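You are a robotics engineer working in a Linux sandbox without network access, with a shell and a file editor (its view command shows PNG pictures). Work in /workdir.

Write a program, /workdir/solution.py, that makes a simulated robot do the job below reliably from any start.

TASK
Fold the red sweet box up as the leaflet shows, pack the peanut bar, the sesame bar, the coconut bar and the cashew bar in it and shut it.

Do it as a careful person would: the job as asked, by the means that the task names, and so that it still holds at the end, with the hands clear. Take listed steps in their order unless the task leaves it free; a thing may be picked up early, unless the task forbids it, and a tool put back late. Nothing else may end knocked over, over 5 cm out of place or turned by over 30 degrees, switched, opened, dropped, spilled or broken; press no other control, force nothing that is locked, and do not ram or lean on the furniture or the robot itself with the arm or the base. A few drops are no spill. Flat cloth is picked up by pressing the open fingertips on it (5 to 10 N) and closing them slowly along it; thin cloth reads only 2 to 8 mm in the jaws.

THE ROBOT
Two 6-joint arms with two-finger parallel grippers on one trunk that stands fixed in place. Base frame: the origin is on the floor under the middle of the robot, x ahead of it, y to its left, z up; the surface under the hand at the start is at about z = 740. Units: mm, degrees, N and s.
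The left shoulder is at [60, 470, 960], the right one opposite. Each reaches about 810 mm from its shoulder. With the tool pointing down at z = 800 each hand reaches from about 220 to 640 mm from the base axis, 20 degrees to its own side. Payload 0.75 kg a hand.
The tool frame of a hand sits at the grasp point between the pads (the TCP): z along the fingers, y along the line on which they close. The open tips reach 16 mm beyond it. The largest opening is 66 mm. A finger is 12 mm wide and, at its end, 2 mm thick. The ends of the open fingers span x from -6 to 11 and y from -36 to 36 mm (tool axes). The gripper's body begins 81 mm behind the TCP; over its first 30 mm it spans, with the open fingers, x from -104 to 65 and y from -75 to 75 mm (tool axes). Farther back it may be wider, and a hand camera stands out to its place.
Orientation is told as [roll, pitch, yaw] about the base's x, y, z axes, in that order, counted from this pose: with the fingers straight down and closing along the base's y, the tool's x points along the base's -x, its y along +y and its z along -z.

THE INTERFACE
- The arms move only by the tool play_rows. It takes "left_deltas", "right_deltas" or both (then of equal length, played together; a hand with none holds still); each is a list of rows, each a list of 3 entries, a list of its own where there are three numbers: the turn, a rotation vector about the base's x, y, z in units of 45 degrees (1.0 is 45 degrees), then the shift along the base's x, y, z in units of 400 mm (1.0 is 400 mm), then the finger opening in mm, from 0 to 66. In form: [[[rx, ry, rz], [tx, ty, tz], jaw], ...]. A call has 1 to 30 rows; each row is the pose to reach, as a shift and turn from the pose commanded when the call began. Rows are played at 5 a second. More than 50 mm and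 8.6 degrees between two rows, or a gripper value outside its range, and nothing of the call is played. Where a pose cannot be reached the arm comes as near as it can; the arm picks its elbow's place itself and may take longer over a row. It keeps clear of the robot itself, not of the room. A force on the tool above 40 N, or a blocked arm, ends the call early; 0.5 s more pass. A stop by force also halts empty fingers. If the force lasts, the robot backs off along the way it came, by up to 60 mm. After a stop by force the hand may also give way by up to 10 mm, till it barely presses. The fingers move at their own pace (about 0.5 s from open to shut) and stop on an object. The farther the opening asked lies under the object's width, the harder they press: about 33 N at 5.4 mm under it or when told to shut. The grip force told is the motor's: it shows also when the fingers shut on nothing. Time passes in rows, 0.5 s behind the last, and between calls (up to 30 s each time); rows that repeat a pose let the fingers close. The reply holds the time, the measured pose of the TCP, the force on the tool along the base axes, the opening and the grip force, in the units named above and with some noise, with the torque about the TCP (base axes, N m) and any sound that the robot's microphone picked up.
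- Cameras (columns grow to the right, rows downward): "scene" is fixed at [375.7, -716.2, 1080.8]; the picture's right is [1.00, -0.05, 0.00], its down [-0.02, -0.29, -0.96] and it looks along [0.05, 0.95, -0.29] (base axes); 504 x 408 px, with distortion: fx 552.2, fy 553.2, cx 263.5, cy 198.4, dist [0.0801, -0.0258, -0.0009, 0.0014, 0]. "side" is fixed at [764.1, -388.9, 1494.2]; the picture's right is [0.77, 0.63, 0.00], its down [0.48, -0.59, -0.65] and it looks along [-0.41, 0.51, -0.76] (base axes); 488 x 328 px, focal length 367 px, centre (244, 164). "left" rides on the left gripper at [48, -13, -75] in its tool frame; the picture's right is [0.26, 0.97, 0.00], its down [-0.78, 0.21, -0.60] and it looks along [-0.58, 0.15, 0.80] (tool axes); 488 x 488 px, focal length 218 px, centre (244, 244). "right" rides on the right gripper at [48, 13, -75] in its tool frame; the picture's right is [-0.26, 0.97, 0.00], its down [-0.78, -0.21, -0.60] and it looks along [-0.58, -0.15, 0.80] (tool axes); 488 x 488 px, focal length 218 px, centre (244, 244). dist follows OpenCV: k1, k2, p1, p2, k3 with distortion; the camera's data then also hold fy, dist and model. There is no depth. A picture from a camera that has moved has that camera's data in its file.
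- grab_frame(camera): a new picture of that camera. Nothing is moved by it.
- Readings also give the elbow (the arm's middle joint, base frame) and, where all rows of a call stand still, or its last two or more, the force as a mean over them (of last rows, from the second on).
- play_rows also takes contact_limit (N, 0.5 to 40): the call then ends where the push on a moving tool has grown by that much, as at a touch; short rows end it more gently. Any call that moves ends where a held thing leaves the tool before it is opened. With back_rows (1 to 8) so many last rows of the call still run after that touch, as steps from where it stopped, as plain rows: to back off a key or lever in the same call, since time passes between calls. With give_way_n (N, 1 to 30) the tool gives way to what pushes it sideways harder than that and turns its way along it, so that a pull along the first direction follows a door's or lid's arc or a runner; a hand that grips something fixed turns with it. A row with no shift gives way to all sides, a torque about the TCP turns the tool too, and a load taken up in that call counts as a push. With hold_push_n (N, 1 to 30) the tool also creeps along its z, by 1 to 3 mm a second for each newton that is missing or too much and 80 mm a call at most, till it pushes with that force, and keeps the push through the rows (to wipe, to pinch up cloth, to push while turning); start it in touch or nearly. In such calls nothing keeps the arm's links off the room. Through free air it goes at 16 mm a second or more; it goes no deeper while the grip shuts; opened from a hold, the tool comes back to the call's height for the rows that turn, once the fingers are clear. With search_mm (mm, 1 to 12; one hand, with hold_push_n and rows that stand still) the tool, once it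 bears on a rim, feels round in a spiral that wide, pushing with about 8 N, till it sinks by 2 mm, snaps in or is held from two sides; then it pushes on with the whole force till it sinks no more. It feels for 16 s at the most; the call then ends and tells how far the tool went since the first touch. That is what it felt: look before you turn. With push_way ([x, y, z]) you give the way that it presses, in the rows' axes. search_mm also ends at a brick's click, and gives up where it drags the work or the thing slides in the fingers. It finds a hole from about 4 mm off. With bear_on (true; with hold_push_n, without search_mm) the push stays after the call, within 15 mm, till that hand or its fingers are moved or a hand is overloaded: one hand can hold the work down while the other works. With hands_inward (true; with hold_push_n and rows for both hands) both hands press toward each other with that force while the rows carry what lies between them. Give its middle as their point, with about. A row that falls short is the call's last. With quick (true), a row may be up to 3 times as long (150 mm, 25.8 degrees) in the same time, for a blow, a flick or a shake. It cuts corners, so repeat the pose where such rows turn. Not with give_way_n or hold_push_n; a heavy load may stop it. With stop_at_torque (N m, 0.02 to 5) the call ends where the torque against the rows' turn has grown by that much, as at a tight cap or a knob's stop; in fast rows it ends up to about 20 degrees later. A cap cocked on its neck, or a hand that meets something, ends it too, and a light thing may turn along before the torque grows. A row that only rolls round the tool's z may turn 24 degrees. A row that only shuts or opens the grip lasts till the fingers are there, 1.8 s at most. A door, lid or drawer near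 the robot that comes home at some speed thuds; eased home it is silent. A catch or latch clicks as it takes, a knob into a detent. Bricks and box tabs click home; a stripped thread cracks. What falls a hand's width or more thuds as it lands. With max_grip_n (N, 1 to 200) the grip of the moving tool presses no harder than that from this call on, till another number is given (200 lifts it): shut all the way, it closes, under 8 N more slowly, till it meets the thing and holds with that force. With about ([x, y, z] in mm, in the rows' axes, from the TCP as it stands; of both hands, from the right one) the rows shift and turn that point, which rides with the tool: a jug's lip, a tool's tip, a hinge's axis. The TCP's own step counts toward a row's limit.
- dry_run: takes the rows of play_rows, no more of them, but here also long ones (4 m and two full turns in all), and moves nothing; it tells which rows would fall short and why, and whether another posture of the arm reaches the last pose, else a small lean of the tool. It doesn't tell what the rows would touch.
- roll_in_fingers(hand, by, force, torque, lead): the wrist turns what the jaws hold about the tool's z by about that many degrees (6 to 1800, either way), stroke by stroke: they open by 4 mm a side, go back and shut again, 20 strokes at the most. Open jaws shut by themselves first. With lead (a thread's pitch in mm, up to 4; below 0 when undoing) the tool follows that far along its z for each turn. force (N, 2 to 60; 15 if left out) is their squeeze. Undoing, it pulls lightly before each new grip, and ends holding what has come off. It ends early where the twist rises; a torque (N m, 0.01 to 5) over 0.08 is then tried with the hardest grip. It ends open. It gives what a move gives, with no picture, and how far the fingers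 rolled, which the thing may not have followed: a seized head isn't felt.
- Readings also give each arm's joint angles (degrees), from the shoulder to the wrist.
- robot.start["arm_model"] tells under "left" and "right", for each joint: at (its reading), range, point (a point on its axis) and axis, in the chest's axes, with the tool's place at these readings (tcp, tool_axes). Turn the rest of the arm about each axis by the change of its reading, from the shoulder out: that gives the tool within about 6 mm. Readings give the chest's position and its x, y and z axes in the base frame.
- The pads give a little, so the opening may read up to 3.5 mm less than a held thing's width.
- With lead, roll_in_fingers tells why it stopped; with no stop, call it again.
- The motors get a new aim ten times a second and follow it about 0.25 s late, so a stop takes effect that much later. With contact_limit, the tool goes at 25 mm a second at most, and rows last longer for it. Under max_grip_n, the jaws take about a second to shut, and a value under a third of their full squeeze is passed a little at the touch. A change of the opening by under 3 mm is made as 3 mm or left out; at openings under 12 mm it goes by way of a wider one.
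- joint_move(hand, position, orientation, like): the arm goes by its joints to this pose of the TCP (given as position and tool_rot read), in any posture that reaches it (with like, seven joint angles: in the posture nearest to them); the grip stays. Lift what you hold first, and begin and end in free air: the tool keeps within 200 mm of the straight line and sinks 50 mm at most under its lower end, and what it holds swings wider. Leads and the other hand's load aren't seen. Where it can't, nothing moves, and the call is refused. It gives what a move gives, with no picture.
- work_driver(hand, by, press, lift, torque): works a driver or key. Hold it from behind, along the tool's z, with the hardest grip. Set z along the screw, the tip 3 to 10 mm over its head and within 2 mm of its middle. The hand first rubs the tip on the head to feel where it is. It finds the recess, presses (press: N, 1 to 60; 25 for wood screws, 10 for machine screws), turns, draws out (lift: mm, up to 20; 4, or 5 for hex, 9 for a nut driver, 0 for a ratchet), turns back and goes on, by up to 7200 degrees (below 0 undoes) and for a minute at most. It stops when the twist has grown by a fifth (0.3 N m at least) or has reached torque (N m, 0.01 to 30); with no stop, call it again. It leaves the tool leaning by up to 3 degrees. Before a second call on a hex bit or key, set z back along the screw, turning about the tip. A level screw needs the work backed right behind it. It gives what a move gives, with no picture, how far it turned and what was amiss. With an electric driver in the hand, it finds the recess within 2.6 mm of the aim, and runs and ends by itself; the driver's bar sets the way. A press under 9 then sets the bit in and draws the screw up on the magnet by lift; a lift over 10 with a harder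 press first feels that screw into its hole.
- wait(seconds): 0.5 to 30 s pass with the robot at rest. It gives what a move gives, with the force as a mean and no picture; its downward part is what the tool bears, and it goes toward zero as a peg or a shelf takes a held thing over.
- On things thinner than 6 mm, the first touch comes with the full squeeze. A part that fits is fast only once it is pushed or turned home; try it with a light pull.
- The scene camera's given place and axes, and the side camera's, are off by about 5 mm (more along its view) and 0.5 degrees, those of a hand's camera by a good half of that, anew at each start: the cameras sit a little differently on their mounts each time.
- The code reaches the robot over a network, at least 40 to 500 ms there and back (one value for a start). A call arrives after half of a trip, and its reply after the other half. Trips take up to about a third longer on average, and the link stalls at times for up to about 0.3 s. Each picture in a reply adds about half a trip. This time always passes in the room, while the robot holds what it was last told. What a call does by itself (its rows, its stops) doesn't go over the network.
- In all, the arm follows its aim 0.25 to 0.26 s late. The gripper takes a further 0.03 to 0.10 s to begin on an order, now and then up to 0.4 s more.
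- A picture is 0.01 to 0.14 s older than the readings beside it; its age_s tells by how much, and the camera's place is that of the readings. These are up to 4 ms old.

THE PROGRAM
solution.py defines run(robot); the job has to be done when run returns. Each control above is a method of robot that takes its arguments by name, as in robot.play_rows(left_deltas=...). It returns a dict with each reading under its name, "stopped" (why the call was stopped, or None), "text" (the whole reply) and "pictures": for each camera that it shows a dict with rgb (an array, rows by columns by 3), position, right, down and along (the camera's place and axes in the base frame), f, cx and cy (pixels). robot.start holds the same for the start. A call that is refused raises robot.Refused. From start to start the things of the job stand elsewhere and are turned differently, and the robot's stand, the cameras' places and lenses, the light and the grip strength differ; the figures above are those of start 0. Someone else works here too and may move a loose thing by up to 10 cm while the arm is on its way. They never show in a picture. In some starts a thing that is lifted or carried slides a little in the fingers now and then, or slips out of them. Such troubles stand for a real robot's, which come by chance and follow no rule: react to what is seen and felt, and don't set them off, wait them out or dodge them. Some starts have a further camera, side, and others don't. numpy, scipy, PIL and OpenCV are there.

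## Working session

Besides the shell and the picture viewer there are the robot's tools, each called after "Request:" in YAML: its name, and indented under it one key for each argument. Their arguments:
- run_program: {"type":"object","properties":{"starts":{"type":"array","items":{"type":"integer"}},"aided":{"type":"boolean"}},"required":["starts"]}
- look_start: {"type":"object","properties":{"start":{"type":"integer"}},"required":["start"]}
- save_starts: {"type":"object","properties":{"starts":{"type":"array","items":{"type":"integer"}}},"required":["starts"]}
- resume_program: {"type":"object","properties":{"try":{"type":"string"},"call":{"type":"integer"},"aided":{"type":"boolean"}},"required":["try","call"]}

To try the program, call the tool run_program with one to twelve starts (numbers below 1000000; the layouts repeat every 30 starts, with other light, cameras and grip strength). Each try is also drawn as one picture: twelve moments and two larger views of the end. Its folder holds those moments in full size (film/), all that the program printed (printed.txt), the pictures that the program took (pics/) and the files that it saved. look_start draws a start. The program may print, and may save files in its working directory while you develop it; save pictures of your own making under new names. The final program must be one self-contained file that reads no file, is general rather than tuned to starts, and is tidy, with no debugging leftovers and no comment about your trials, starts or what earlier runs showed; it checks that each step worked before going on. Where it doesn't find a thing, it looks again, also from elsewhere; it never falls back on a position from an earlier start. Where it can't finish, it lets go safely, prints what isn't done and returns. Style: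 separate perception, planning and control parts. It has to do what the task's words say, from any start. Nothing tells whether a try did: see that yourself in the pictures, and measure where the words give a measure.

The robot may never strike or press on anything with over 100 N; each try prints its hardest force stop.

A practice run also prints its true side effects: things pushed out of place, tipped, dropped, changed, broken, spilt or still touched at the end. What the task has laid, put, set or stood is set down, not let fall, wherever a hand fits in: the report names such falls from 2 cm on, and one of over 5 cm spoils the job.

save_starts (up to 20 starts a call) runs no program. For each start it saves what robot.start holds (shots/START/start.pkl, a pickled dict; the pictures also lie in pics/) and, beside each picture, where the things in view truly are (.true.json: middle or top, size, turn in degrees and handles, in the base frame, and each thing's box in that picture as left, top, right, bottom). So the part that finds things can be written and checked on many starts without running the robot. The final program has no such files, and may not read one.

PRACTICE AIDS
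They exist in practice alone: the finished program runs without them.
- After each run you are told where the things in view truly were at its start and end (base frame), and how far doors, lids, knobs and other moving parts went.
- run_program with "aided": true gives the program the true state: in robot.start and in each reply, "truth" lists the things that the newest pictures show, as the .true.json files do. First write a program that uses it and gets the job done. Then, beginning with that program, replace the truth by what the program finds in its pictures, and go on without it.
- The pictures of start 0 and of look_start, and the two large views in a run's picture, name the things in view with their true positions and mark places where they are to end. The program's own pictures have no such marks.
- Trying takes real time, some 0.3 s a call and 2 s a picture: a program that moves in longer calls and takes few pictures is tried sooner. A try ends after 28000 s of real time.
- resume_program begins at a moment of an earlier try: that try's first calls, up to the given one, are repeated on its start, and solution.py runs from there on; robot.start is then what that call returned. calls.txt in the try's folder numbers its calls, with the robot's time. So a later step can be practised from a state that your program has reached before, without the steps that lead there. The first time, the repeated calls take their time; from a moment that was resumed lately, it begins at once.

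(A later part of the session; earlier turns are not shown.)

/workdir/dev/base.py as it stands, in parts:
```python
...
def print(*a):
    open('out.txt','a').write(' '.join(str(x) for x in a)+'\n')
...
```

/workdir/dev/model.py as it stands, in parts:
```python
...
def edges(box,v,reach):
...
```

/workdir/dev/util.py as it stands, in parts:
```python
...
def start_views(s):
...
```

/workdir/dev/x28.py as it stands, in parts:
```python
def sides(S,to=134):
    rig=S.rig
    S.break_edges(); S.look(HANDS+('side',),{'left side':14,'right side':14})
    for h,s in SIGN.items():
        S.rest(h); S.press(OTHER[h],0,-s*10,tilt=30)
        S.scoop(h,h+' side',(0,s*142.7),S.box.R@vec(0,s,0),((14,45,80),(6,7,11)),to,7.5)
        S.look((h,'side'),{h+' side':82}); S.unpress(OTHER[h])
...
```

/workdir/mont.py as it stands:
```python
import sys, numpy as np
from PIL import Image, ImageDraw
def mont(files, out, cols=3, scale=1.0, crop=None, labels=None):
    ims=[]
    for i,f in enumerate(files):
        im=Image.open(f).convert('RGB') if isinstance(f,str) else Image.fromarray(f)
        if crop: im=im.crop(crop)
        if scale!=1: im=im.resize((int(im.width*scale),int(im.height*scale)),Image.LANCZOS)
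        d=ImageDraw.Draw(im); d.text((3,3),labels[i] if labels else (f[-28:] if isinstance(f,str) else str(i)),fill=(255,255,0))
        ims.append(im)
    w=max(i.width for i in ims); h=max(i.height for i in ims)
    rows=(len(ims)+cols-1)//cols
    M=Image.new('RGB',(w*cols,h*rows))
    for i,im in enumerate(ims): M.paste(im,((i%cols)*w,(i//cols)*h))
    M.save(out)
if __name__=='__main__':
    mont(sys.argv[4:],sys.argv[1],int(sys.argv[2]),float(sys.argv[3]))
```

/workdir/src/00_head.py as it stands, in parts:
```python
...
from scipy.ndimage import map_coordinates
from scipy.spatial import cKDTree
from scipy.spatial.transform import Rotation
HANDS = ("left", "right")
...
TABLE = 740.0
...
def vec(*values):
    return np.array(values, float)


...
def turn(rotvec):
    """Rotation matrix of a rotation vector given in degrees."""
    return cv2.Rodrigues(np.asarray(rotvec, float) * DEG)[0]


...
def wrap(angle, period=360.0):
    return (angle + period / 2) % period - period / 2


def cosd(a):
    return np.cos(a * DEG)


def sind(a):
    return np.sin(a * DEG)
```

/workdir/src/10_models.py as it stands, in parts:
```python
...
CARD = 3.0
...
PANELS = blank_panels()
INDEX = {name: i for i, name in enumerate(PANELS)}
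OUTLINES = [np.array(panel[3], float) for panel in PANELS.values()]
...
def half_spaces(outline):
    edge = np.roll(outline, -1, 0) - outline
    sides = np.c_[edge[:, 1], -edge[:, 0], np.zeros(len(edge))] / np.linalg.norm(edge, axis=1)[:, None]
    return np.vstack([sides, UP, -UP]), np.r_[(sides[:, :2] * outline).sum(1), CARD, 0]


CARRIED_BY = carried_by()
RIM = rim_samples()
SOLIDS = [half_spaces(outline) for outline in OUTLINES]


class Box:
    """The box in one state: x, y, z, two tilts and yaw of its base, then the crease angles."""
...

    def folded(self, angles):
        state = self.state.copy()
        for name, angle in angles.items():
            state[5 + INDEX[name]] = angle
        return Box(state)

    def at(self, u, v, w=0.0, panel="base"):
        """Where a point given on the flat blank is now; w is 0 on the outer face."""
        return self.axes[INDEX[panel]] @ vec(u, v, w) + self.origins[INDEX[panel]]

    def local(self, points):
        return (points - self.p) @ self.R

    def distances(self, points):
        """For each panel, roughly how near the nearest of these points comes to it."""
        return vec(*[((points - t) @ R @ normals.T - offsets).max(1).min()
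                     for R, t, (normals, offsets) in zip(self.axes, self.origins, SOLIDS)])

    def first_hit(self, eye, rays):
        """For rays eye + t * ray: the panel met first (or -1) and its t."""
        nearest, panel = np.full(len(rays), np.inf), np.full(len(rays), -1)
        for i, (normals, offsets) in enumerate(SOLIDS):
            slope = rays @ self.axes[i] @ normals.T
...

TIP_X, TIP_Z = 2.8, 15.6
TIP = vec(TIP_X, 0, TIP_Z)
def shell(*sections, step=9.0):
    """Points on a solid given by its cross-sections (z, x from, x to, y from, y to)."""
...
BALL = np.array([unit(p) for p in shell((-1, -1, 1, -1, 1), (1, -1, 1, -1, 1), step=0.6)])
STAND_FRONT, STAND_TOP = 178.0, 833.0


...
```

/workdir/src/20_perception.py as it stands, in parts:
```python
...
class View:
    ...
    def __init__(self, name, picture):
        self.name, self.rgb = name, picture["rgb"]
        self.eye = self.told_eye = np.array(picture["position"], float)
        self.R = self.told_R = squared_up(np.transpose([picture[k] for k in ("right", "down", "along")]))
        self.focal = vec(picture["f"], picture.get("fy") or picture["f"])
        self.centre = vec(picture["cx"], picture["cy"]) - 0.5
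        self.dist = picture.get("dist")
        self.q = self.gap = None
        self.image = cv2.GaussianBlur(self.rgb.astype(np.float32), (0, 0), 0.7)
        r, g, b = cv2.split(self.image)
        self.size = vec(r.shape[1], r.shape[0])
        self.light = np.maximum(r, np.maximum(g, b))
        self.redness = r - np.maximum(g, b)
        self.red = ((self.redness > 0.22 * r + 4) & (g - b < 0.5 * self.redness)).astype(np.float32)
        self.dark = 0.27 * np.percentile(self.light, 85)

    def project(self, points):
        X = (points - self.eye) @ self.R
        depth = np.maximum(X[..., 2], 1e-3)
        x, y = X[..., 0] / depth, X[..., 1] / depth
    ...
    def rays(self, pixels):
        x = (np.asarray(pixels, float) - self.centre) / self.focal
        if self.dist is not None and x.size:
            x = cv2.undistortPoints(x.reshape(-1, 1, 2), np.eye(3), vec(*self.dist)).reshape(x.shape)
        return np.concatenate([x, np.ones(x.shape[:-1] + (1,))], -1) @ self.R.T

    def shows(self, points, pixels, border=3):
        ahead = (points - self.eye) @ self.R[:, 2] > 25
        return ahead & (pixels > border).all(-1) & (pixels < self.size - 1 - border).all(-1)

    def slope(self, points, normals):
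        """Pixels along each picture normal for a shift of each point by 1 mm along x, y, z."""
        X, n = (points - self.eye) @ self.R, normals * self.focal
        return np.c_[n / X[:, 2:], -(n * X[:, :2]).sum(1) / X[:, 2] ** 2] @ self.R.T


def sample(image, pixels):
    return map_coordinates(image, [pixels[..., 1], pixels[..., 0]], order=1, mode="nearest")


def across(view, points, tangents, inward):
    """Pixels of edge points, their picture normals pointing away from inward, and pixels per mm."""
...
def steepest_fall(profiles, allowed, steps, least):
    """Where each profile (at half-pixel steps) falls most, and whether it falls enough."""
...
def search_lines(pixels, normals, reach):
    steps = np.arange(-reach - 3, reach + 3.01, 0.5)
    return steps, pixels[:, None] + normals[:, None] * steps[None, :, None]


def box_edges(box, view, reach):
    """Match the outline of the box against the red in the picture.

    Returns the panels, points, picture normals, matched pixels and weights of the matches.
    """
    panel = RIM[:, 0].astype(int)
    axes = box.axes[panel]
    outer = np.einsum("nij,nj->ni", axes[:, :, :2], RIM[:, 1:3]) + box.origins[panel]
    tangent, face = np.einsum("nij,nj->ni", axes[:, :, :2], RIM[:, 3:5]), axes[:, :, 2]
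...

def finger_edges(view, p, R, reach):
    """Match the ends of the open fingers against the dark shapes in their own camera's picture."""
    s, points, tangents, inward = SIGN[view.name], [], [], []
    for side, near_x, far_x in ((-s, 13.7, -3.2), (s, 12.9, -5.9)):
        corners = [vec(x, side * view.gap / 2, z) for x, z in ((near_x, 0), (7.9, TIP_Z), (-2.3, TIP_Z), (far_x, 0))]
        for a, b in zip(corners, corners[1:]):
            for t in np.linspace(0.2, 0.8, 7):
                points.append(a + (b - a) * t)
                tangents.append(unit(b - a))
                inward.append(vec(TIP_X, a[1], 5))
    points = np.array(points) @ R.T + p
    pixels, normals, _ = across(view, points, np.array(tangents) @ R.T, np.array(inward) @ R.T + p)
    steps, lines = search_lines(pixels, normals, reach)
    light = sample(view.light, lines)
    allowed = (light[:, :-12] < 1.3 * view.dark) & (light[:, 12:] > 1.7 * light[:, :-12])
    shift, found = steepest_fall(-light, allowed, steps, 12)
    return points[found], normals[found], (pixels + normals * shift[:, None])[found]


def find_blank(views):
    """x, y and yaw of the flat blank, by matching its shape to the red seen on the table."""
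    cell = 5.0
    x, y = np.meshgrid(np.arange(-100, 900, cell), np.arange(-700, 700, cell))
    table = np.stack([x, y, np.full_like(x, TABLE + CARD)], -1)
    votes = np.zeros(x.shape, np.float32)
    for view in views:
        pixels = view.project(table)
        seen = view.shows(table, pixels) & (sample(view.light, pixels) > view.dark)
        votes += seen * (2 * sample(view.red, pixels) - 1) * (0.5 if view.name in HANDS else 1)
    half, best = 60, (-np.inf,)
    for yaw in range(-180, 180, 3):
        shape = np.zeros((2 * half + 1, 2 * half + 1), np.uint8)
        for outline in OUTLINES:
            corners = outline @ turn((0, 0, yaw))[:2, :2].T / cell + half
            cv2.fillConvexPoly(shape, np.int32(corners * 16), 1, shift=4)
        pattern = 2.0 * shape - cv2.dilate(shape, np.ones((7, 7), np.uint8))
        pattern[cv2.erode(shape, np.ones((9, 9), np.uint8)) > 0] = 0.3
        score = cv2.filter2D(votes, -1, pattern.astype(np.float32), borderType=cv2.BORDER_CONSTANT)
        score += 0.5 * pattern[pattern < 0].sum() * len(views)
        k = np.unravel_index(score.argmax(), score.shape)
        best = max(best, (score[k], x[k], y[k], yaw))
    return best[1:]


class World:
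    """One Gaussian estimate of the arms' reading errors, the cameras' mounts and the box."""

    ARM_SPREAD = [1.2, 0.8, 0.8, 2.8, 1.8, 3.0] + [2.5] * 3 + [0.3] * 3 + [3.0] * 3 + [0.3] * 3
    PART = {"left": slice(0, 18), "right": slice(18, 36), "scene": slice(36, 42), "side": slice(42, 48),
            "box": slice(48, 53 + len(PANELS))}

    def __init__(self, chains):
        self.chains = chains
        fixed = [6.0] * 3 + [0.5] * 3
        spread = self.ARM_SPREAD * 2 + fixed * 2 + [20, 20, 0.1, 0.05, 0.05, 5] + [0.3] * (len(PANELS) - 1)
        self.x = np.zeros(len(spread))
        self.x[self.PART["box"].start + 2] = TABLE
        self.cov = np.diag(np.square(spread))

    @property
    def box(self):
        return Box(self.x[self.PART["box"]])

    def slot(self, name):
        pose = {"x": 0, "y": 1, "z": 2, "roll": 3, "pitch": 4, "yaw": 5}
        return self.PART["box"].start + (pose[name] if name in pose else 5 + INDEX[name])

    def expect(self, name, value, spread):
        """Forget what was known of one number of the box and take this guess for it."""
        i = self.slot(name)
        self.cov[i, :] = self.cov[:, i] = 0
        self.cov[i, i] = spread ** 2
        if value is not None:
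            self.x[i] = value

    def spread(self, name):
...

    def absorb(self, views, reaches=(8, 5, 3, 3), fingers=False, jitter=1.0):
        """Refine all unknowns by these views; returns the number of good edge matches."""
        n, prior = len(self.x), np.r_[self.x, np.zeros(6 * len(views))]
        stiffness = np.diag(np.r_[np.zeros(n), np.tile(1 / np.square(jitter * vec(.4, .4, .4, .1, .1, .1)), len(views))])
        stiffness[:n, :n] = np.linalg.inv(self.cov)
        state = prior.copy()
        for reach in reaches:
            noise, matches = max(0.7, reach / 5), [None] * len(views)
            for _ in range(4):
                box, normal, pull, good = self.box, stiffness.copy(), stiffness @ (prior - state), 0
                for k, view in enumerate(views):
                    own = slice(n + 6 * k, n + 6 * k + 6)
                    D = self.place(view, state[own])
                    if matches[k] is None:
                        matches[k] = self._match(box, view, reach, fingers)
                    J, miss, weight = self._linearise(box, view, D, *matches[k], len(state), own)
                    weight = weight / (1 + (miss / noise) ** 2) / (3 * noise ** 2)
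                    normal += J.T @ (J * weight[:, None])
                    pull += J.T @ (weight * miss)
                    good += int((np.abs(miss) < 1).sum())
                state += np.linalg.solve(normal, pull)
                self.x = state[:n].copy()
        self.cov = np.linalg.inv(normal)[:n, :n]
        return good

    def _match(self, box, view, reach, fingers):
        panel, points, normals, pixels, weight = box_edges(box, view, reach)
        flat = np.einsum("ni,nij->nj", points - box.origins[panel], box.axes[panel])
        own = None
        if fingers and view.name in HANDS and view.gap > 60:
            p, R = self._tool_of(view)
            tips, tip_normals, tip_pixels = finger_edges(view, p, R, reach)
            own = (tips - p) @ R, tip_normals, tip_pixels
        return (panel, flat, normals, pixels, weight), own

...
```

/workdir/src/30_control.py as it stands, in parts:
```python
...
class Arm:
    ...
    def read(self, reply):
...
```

View /workdir/tmp/o.png

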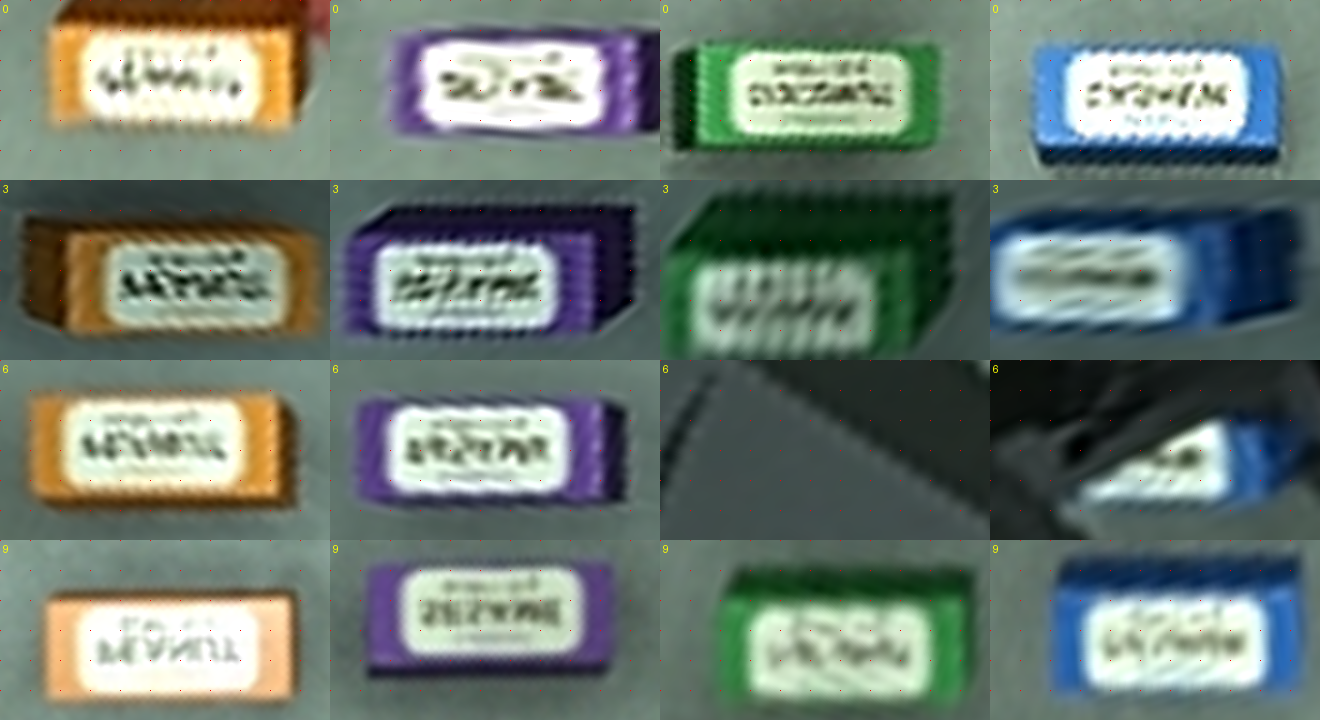

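```bash
cd /workdir && cp -r src dev/src_v1 && python3 - <<'E'
s=open('src/00_head.py').read()
s=s.replace("from scipy.spatial import cKDTree","from scipy.optimize import minimize\nfrom scipy.spatial import cKDTree")
s=s.replace('''def cosd(a):''','''def lattice(xs, ys, z):
    """Points over all pairs of these x and y, as an array of rows by columns by 3."""
    x, y = np.meshgrid(xs, ys)
    return np.stack([x, y, np.full(x.shape, float(z))], -1)


def cosd(a):''')
open('src/00_head.py','w').write(s)

s=open('src/10_models.py').read()
s=s.replace('''SOLIDS = [half_spaces(outline) for outline in OUTLINES]
''','''RIM_PANEL = RIM[:, 0].astype(int)
SOLIDS = [half_spaces(outline) for outline in OUTLINES]
CUT = np.array([sum((normals[:-2] @ vec(u + dv, v - du, 0) < offsets[:-2]).all() for normals, offsets in SOLIDS) == 0
                for _, u, v, du, dv in RIM])
''')
s=s.replace('''    def at(self, u, v, w=0.0, panel="base"):''','''    def moved(self, x, y, yaw):
        return Box(np.r_[x, y, self.state[2:5], yaw, self.state[6:]])

    def at(self, u, v, w=0.0, panel="base"):''')
s=s.replace('''    def local(self, points):
        return (points - self.p) @ self.R
''','''    def local(self, points):
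        return (points - self.p) @ self.R

    def rim(self, w=CARD / 2):
        """Points along the outlines of all panels."""
        flat = np.c_[RIM[:, 1:3], np.full(len(RIM), w)]
        return np.einsum("nij,nj->ni", self.axes[RIM_PANEL], flat) + self.origins[RIM_PANEL]

    def off(self, other):
        """How far any point of this box lies from the same point of the other."""
        return np.linalg.norm(self.rim() - other.rim(), axis=1).max()
''')
s=s.replace('''    def folded(self, angles):''','''    @property
    def curl(self):
        """The angle from the front wall to the inner wall, 180 when it is doubled."""
        return self["top"] + self["inner"]

    def folded(self, angles):''')
s=s.replace('''STAND_FRONT, STAND_TOP = 178.0, 833.0
''','''STAND_FRONT, STAND_TOP, LEAFLET_FOOT = 178.0, 833.0, 598.0

HUES = {"peanut bar": (25, 13), "sesame bar": (271, 25), "coconut bar": (130, 22), "cashew bar": (219, 22)}
BAR, LABEL = vec(82, 34, 17), vec(60, 28)
BAR_SHELL = shell(*((z, -BAR[0] / 2, BAR[0] / 2, -BAR[1] / 2, BAR[1] / 2) for z in (0, BAR[2])), step=6)


class Bar:
    """A bar lying flat: the middle of its underside, and the direction of its length."""

    def __init__(self, x, y, z, yaw):
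        self.p, self.yaw, self.R = vec(x, y, z), yaw, turn((0, 0, yaw))

    def outline(self):
        return BAR_SHELL @ self.R.T + self.p

    def off(self, other):
        return np.linalg.norm(self.p - other.p) + BAR[0] / 2 * abs(sind(self.yaw - other.yaw))
''')
open('src/10_models.py','w').write(s)

s=open('src/20_perception.py').read()
s=s.replace('''        self.dark = 0.27 * np.percentile(self.light, 85)
''','''        self.dark = 0.27 * np.percentile(self.light, 85)
        self.evidence = np.where(self.red > 0, 1, -1.0 * (self.light > self.dark)).astype(np.float32)
        around = cv2.morphologyEx(np.maximum(self.redness, 0), cv2.MORPH_CLOSE, np.ones((9, 9), np.uint8))
        self.groove = np.clip((around - self.redness) / (around + 10), 0, 1) * (around > 15)
''')
s=s.replace('''    def slope(self, points, normals):''','''    def read(self, image, points):
        """Values of an image where these points lie in it, and 0 for points out of the picture."""
        pixels = self.project(points)
        return sample(image, pixels) * self.shows(points, pixels)

    def colours(self):
        """Hue, saturation and brightness, all relative to the grey of the table."""
        points = lattice(np.arange(220, 600, 12), np.arange(-420, 420, 12), TABLE).reshape(-1, 3)
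        rgb = np.transpose([self.read(channel, points) for channel in cv2.split(self.image)])
        grey = rgb[(rgb.max(1) > 1.3 * self.dark) & (rgb.min(1) > 0.7 * rgb.max(1))]
        grey = np.median(grey, 0) if len(grey) > 5 else np.full(3, self.dark / 0.27)
        return cv2.split(cv2.cvtColor(np.float32(self.image / grey), cv2.COLOR_RGB2HSV))

    def slope(self, points, normals):''')
a=s.index('def box_edges'); b=s.index('def finger_edges')
s=s[:a]+'''def in_sight(box, view, points):
    """Which of these points on the box the picture shows, unhidden by the box itself."""
    sight = points - view.eye
    unhidden = box.first_hit(view.eye, sight)[1] > 1 - 1.5 / np.linalg.norm(sight, axis=1)
    return unhidden & view.shows(points, view.project(points))


def rim_axes(box):
    """For each rim point: along the rim, into the inner face, and out of the panel."""
    axes = box.axes[RIM_PANEL]
    tangent, face = np.einsum("nij,nj->ni", axes[:, :, :2], RIM[:, 3:5]), axes[:, :, 2]
    return tangent, face, np.cross(tangent, face)


def outline_edges(box, view, reach):
    """Match the outline of the box against the red in the picture.

    Returns the panels, points, picture normals, matched pixels and weights of the matches.
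    """
    outer, (tangent, face, outward) = box.rim(0), rim_axes(box)
    inner_seen = (((view.eye - outer) * face).sum(1) > CARD / 2)[:, None]
    near, far = outer + face * CARD * inner_seen, outer + face * CARD * ~inner_seen
    rim_seen = ((view.eye - outer) * outward).sum(1) > 0
    rim_lit = (rim_seen & (outward[:, 2] > np.where(inner_seen, face, -face)[:, 2] - 0.3))[:, None]
    points = np.where(rim_lit, far, near)
    pixels, normals, scale = across(view, points, tangent, np.where(rim_lit, near, points - outward))
    dark_rim = np.where(rim_seen, np.abs(((view.project(far) - pixels) * normals).sum(1)), 0)[:, None]
    i = np.nonzero(in_sight(box, view, points) & (scale > 0.12))[0]
    for beyond in (1.0, 3.0):
        i = i[box.first_hit(view.eye, view.rays(pixels[i] + normals[i] * (dark_rim[i] + beyond)))[0] < 0]
    steps, lines = search_lines(pixels[i], normals[i], reach)
    red = sample(view.red, lines)
    behind = sample(view.light, lines[:, 12:] + (normals[i] * dark_rim[i])[:, None])
    allowed = (red[:, :-12] > 0.5) & (red[:, 12:] < 0.5) & (behind > view.dark)
    shift, found = steepest_fall(sample(view.redness, lines), allowed, steps, 6)
    i, shift = i[found], shift[found]
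    return RIM_PANEL[i], points[i], normals[i], pixels[i] + normals[i] * shift[:, None], np.minimum(1, scale[i] * 4 / 3)


def cut_rims(box, view):
    """The rim points where the picture should show the card's cut, which is not red, with red on both sides."""
    points, (tangent, face, outward) = box.rim(), rim_axes(box)
    sight = view.eye - points
    distance = np.linalg.norm(sight, axis=1)
    width = CARD * (sight * outward).sum(1) / distance ** 2 * view.focal[0]
    pixels, normals, scale = across(view, points, tangent, points + face)
    i = np.nonzero(CUT & (width > 0.8) & (width < 8) & (scale > 0.2) & (points[:, 2] > TABLE + 6))[0]
    i = i[in_sight(box, view, points[i])]
    for side in (-1, 1):
        i = i[box.first_hit(view.eye, view.rays(pixels[i] + side * normals[i] * (width[i, None] / 2 + 2)))[0] >= 0]
    return RIM_PANEL[i], points[i], normals[i], pixels[i], np.minimum(1, scale[i])


def rim_edges(box, view, reach):
    """Match cut rims that lie before other panels against the grooves in the red; returns as outline_edges does."""
    panel, points, normals, pixels, weight = cut_rims(box, view)
    steps, lines = search_lines(pixels, normals, reach)
    groove = sample(view.groove, lines)
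    peak = (groove * (1 - 0.5 * (steps / steps[-1]) ** 2)).argmax(1)
    depth = groove[np.arange(len(peak)), peak]
    share = np.maximum(groove - 0.5 * depth[:, None], 0) * (np.abs(steps - steps[peak, None]) < 4)
    shift = share @ steps / (share.sum(1) + 1e-9)
    i = (depth > 0.25) & (np.abs(shift) < reach)
    return panel[i], points[i], normals[i], pixels[i] + normals[i] * shift[i, None], 0.5 * weight[i]


'''+s[b:]
a=s.index('def find_blank'); b=s.index('class World')
s=s[:a]+'''def find_blank(views):
    """x, y and yaw of the flat blank, by matching its shape to the red seen on the table; None if it is not seen."""
    cell = 5.0
    table = lattice(np.arange(-100, 900, cell), np.arange(-700, 700, cell), TABLE + CARD)
    votes = np.float32(sum(view.read(view.evidence, table) * (0.5 if view.name in HANDS else 1) for view in views))
    half, best = 60, (0, None)
    for yaw in range(-180, 180, 3):
        shape = np.zeros((2 * half + 1, 2 * half + 1), np.uint8)
        for outline in OUTLINES:
            corners = outline @ turn((0, 0, yaw))[:2, :2].T / cell + half
            cv2.fillConvexPoly(shape, np.int32(corners * 16), 1, shift=4)
        pattern = 2.0 * shape - cv2.dilate(shape, np.ones((7, 7), np.uint8))
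        pattern[cv2.erode(shape, np.ones((9, 9), np.uint8)) > 0] = 0.3
        score = cv2.filter2D(votes, -1, np.float32(pattern), borderType=cv2.BORDER_CONSTANT)
        k = np.unravel_index(score.argmax(), score.shape)
        if score[k] > best[0]:
            best = score[k], (*table[k][:2], yaw)
    return best[1] if best[1] and agreement(FLAT.moved(*best[1]), views) > 0.25 * BLANK_AREA else None


def agreement(box, views, rims=False):
    """The area of red, in square mm, that a box in this state explains, less the area where red is missing."""
    total, points = 0.0, box.rim()
    for view in views:
        mask = np.zeros(view.red.shape, np.uint8)
        ahead = (points - view.eye) @ view.R[:, 2] > 25
        pixels = np.int32(view.project(points) * 4)
        for i in np.unique(RIM_PANEL[ahead]):
            cv2.fillConvexPoly(mask, cv2.convexHull(pixels[ahead & (RIM_PANEL == i)]), 1, shift=2)
        pixel = np.linalg.norm(view.eye - box.p) / view.focal[0]
        total += cv2.mean(view.evidence, mask)[0] * cv2.countNonZero(mask) * pixel ** 2
        if rims and view.name in HANDS:
            total += 50 * (sample(view.groove, cut_rims(box, view)[3]) - 0.15).sum()
    return total


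def search_place(box, views):
    """Shift and turn the box, in ever smaller steps, for as long as it agrees better with the pictures."""
    best = agreement(box, views)
    for step in (32, 16, 8, 4):
        for _ in range(8):
            trials = [box.moved(*box.state[[0, 1, 5]] + step * way) for axis in np.diag([1, 1, 0.4]) for way in (axis, -axis)]
            scores = [agreement(trial, views) for trial in trials]
            if max(scores) < best + 40 * step:
                break
            box, best = trials[np.argmax(scores)], max(scores)
    return box


def search_angles(box, views, names):
    """Try each of these creases all through its range, also against the next one, and keep what agrees best."""
    guess, slots = box.state, [5 + INDEX[name] for name in names]
    axis = dict(zip(names, np.eye(len(guess))[slots]))
    ways = list(axis.values()) + [axis[a] - axis[b] for a in names for b in names
                                  if CARRIED_BY[INDEX[b], INDEX[a]] and a != b]

    def worth(state):
        return agreement(Box(state), views, rims=True) - 100 * np.log1p(((state - guess) / 10) ** 2).sum()

    state = guess
    for steps in (np.arange(-96, 61, 6), np.arange(-9, 10, 3)):
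        for way in ways:
            trials = [s for s in state + steps[:, None] * way if (s[slots] > -6).all() and (s[slots] < 115).all()]
            state = max(trials, key=worth, default=state)
    return Box(state)


def bar_pattern():
    """Points over a bar's top, with weights that favour colour round the label and none on it."""
    points = lattice(np.arange(-40, 40.1, 2), np.arange(-16, 16.1, 2), BAR[2]).reshape(-1, 3)
    label = np.linalg.norm(np.maximum(np.abs(points[:, :2]) - (LABEL / 2 - 6), 0), axis=1) < 6.5
    return points, np.where(label, -0.5 / label.sum(), 0.5 / (~label).sum())


BAR_TOP, BAR_WEIGHTS = bar_pattern()


def tint(view, name):
    """1 where the picture has the colour of this bar, -1 where it has not, 0 where it is too dark to tell."""
    (hue, saturation, brightness), (wanted, leeway) = view.colours(), HUES[name]
    chroma = saturation * brightness / (brightness + 0.2)
    coloured = np.clip((chroma - 0.08) / 0.14, 0, 1) * (np.abs(wrap(hue - wanted)) < leeway)
    return cv2.GaussianBlur(np.where((view.light < view.dark) & (coloured < 0.5), 0, 2 * coloured - 1), (0, 0), 0.8)


def find_bar(views, name, near=None):
    """The bar of this name as these views show it, or None.  near is where it should be, which is tried first."""
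    tints = [tint(view, name) for view in views]

    def matches(state):
        bar = Bar(*state)
        return vec(*[view.read(image, BAR_TOP @ bar.R.T + bar.p) @ BAR_WEIGHTS for view, image in zip(views, tints)])

    def refine(first):
        sharp = vec(*[min(2, view.focal[0] / np.linalg.norm(view.eye - first[:3])) ** 2 for view in views])
        state = minimize(lambda s: 2e-4 * (s[2] - first[2]) ** 2 - matches(s) @ sharp / sharp.max(), first,
                         method="Nelder-Mead", options={"initial_simplex": first + np.eye(5, 4) * vec(4, 4, 3, 6),
                                                        "xatol": 0.2, "fatol": 0.002}).x
        return matches(state).max(), Bar(*state)

    def candidate(floor, cell=3.0):
        table = lattice(np.arange(150, 720, cell), np.arange(-650, 650, cell), floor + BAR[2])
        votes = np.float32(sum(np.maximum(view.read(image, table), 0) for view, image in zip(views, tints)))
        best = (-np.inf,)
        for yaw in range(0, 180, 12):
            pattern = np.zeros((33, 33), np.float32)
            column, row = np.int32(np.round((BAR_TOP @ turn((0, 0, yaw)).T)[:, :2] / cell) + 16).T
            np.add.at(pattern, (row, column), BAR_WEIGHTS)
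            score = cv2.filter2D(votes, -1, pattern, borderType=cv2.BORDER_CONSTANT)
            k = np.unravel_index(score.argmax(), score.shape)
            best = max(best, (score[k], *table[k][:2], floor, yaw))
        return vec(*best[1:])

    found = [refine(np.r_[near.p, near.yaw])] if near else []
    for floor in (TABLE, TABLE + CARD + BAR[2]):
        if not found or max(match for match, _ in found) < 0.7:
            found.append(refine(candidate(floor)))
    match, bar = max(found, key=lambda pair: pair[0] + 0.1 * (pair is found[0]))
    return bar if match > 0.4 else None


def bare_table(views, points):
    """Which of these points some view shows as bare table: grey, evenly lit and free of edges."""
    bare = np.zeros(points.shape[:-1], bool)
    for view in views:
        _, saturation, brightness = view.colours()
        rough = cv2.morphologyEx(brightness, cv2.MORPH_GRADIENT, np.ones((5, 5), np.uint8))
        grey = (saturation < 0.14) & (brightness > 0.55) & (brightness < 1.8) & (rough < 0.18 * brightness)
        bare |= view.read(np.float32(grey), points) > 0.9
    return bare


'''+s[b:]
s=s.replace('''        panel, points, normals, pixels, weight = box_edges(box, view, reach)
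''','''        panel, points, normals, pixels, weight = map(
            np.concatenate, zip(outline_edges(box, view, reach), rim_edges(box, view, min(reach, 6))))
''')
s=s.replace('''    def absorb(self, views,''','''    def update(self, views, guesses):
        """Find the box anew in these views; guesses holds the likely angles of the creases that were worked on."""
        known = self.box.folded(guesses)
        box = search_place(known, views)
        box = search_angles(box if box.off(known) > 14 else known, views, list(guesses))
        for name in PANELS:
            if name in guesses:
                self.expect(name, box[name], 7)
            elif name != "base" and abs(box[name]) > 5:
                self.cov[self.slot(name), self.slot(name)] += 1
        for name, value, spread in zip(("x", "y", "yaw"), box.state[[0, 1, 5]], (5, 5, 2)):
            self.expect(name, value, spread)
        return self.absorb(views, (14, 8, 5, 3, 3))

    def absorb(self, views,''')
s=s.replace('''        if value is not None:
            self.x[i] = value
''','''        self.x[i] = value
''')
open('src/20_perception.py','w').write(s)
s=open('src/10_models.py').read()
s=s.replace('''TIP_X, TIP_Z = 2.8, 15.6''','''FLAT = Box(np.r_[0, 0, TABLE, np.zeros(2 + len(PANELS))])
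BLANK_AREA = sum(cv2.contourArea(np.float32(outline)) for outline in OUTLINES)

TIP_X, TIP_Z = 2.8, 15.6''')
open('src/10_models.py','w').write(s)
E
cat > dev/t1.py <<'E'
exec(open('/workdir/dev/util.py').read())
print('cut share',CUT.mean(),BLANK_AREA)
E_=[]
for s in range(0,40):
    d,ch,vs,T=start_views(s); vs=[v for v in vs if v.name!='side']; W=World(ch); t=time.time()
    r=find_blank(vs); b=T['red sweet box']
    for n,val,sp in zip(('x','y','yaw'),r,(15,15,4)): W.expect(n,val,sp)
    W.absorb([v for v in vs if v.name not in HANDS],(10,6,3)); W.absorb([v for v in vs if v.name in HANDS],(24,16,10,6,3,3),fingers=True)
    msg=f"{s} z{b['centre'][2]} {W.box.state[[0,1,5]]-vec(*b['centre'][:2],wrap(b['yaw']+90))} agr {agreement(W.box,vs)/BLANK_AREA:.1f}"
    for n in HUES:
        bar=find_bar(vs,n); tt=T[n]
        if bar is None: msg+=f' {n[:3]}:NONE'
        else:
            e=np.r_[bar.p-vec(*tt['centre'][:2],tt['foot_top_z'][0]),wrap(bar.yaw-tt['yaw'],180)]; E_.append(e)
            if np.abs(e).max()>10: msg+=f' {n[:3]}:{np.int32(e)}'
    print(msg,f'{time.time()-t:.1f}s')
print(np.percentile(np.abs(E_),(50,90,100),axis=0))
E
python3 dev/t1.py
```

```text
cut share 0.33307751343054487 101166.39782028203
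0 z742.0 [-0.97  0.86  0.67] agr 2.7 1.5s
1 z741.0 [2.39 3.68 0.1 ] agr 2.6 1.1s
2 z741.0 [-2.44 -1.94 -0.47] agr 2.3 1.4s
3 z741.0 [ 2.   -0.46 -0.52] agr 2.5 1.4s
4 z742.0 [-0.96  4.71  0.43] agr 3.1 1.3s
5 z741.0 [-2.66 -5.09 -0.29] agr 2.9 1.3s
6 z742.0 [-0.35  0.24  0.43] agr 2.6 1.1s
7 z742.0 [-2.75  6.32  0.6 ] agr 2.6 1.1s
8 z742.0 [-2.25  7.88  0.44] agr 2.6 pea:NONE 1.5s
9 z741.0 [0.07 1.7  0.2 ] agr 3.1 1.3s
10 z742.0 [ 0.32 -5.11  0.15] agr 2.8 1.2s
11 z741.0 [-3.37  0.04  0.04] agr 3.0 1.3s
12 z741.0 [ 0.74  0.65 -0.04] agr 2.8 1.3s
13 z741.0 [ 4.83 -2.62 -0.28] agr 2.6 1.4s
14 z741.0 [-0.19  0.35 -0.21] agr 2.7 1.3s
15 z742.0 [ 1.47  1.18 -0.09] agr 2.9 1.3s
16 z741.0 [0.33 4.15 0.38] agr 2.6 1.5s
17 z742.0 [ 1.33 -0.3   0.21] agr 2.8 1.6s
18 z742.0 [-2.37  3.32 -0.04] agr 2.7 1.5s
19 z741.0 [ 3.35 -1.5   0.08] agr 3.0 1.4s
20 z741.0 [-0.96  4.43 -0.25] agr 2.8 1.3s
21 z741.0 [-2.76 -0.12  0.49] agr 2.5 1.4s
22 z741.0 [-2.61 -2.09  0.4 ] agr 2.5 1.4s
23 z741.0 [ 5.07 -2.89 -0.75] agr 3.0 pea:[22 -7 25 -1] ses:[22 12 -7 -3] 1.4s
24 z742.0 [3.73 1.21 0.03] agr 2.6 pea:NONE 1.3s
25 z741.0 [ 3.   -1.11 -0.11] agr 2.7 1.4s
26 z741.0 [-3.07  3.33 -0.31] agr 3.0 1.4s
27 z741.0 [-3.68  3.26 -0.67] agr 3.0 1.3s
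28 z741.0 [0.45 4.89 0.3 ] agr 2.8 1.2s
29 z741.0 [-1.86 -1.79 -0.46] agr 3.0 1.5s
30 z742.0 [ 0.62 -3.9  -0.14] agr 2.7 1.5s
31 z741.0 [0.68 0.14 0.44] agr 2.6 pea:[ -2 -15  -4   0] 1.5s
32 z741.0 [-1.54 -5.4  -0.39] agr 2.9 1.4s
33 z741.0 [ 1.45  0.41 -0.42] agr 2.8 1.5s
34 z742.0 [ 0.17 -1.47  0.4 ] agr 2.6 1.2s
35 z741.0 [-5.24 -2.23 -0.05] agr 2.8 pea:NONE ses:[-10  -2   2   0] 1.7s
36 z742.0 [-1.83  2.32  0.67] agr 2.7 1.2s
37 z742.0 [ 0.43 -1.31  0.74] agr 3.0 1.5s
38 z742.0 [3.17 1.96 0.47] agr 2.6 1.2s
39 z741.0 [-0.77 -1.17  0.03] agr 2.2 1.4s
[[ 1.82  2.37  1.36  0.4 ]
 [ 5.61  5.89  4.51  1.37]
 [22.69 15.59 25.21  3.94]]
```

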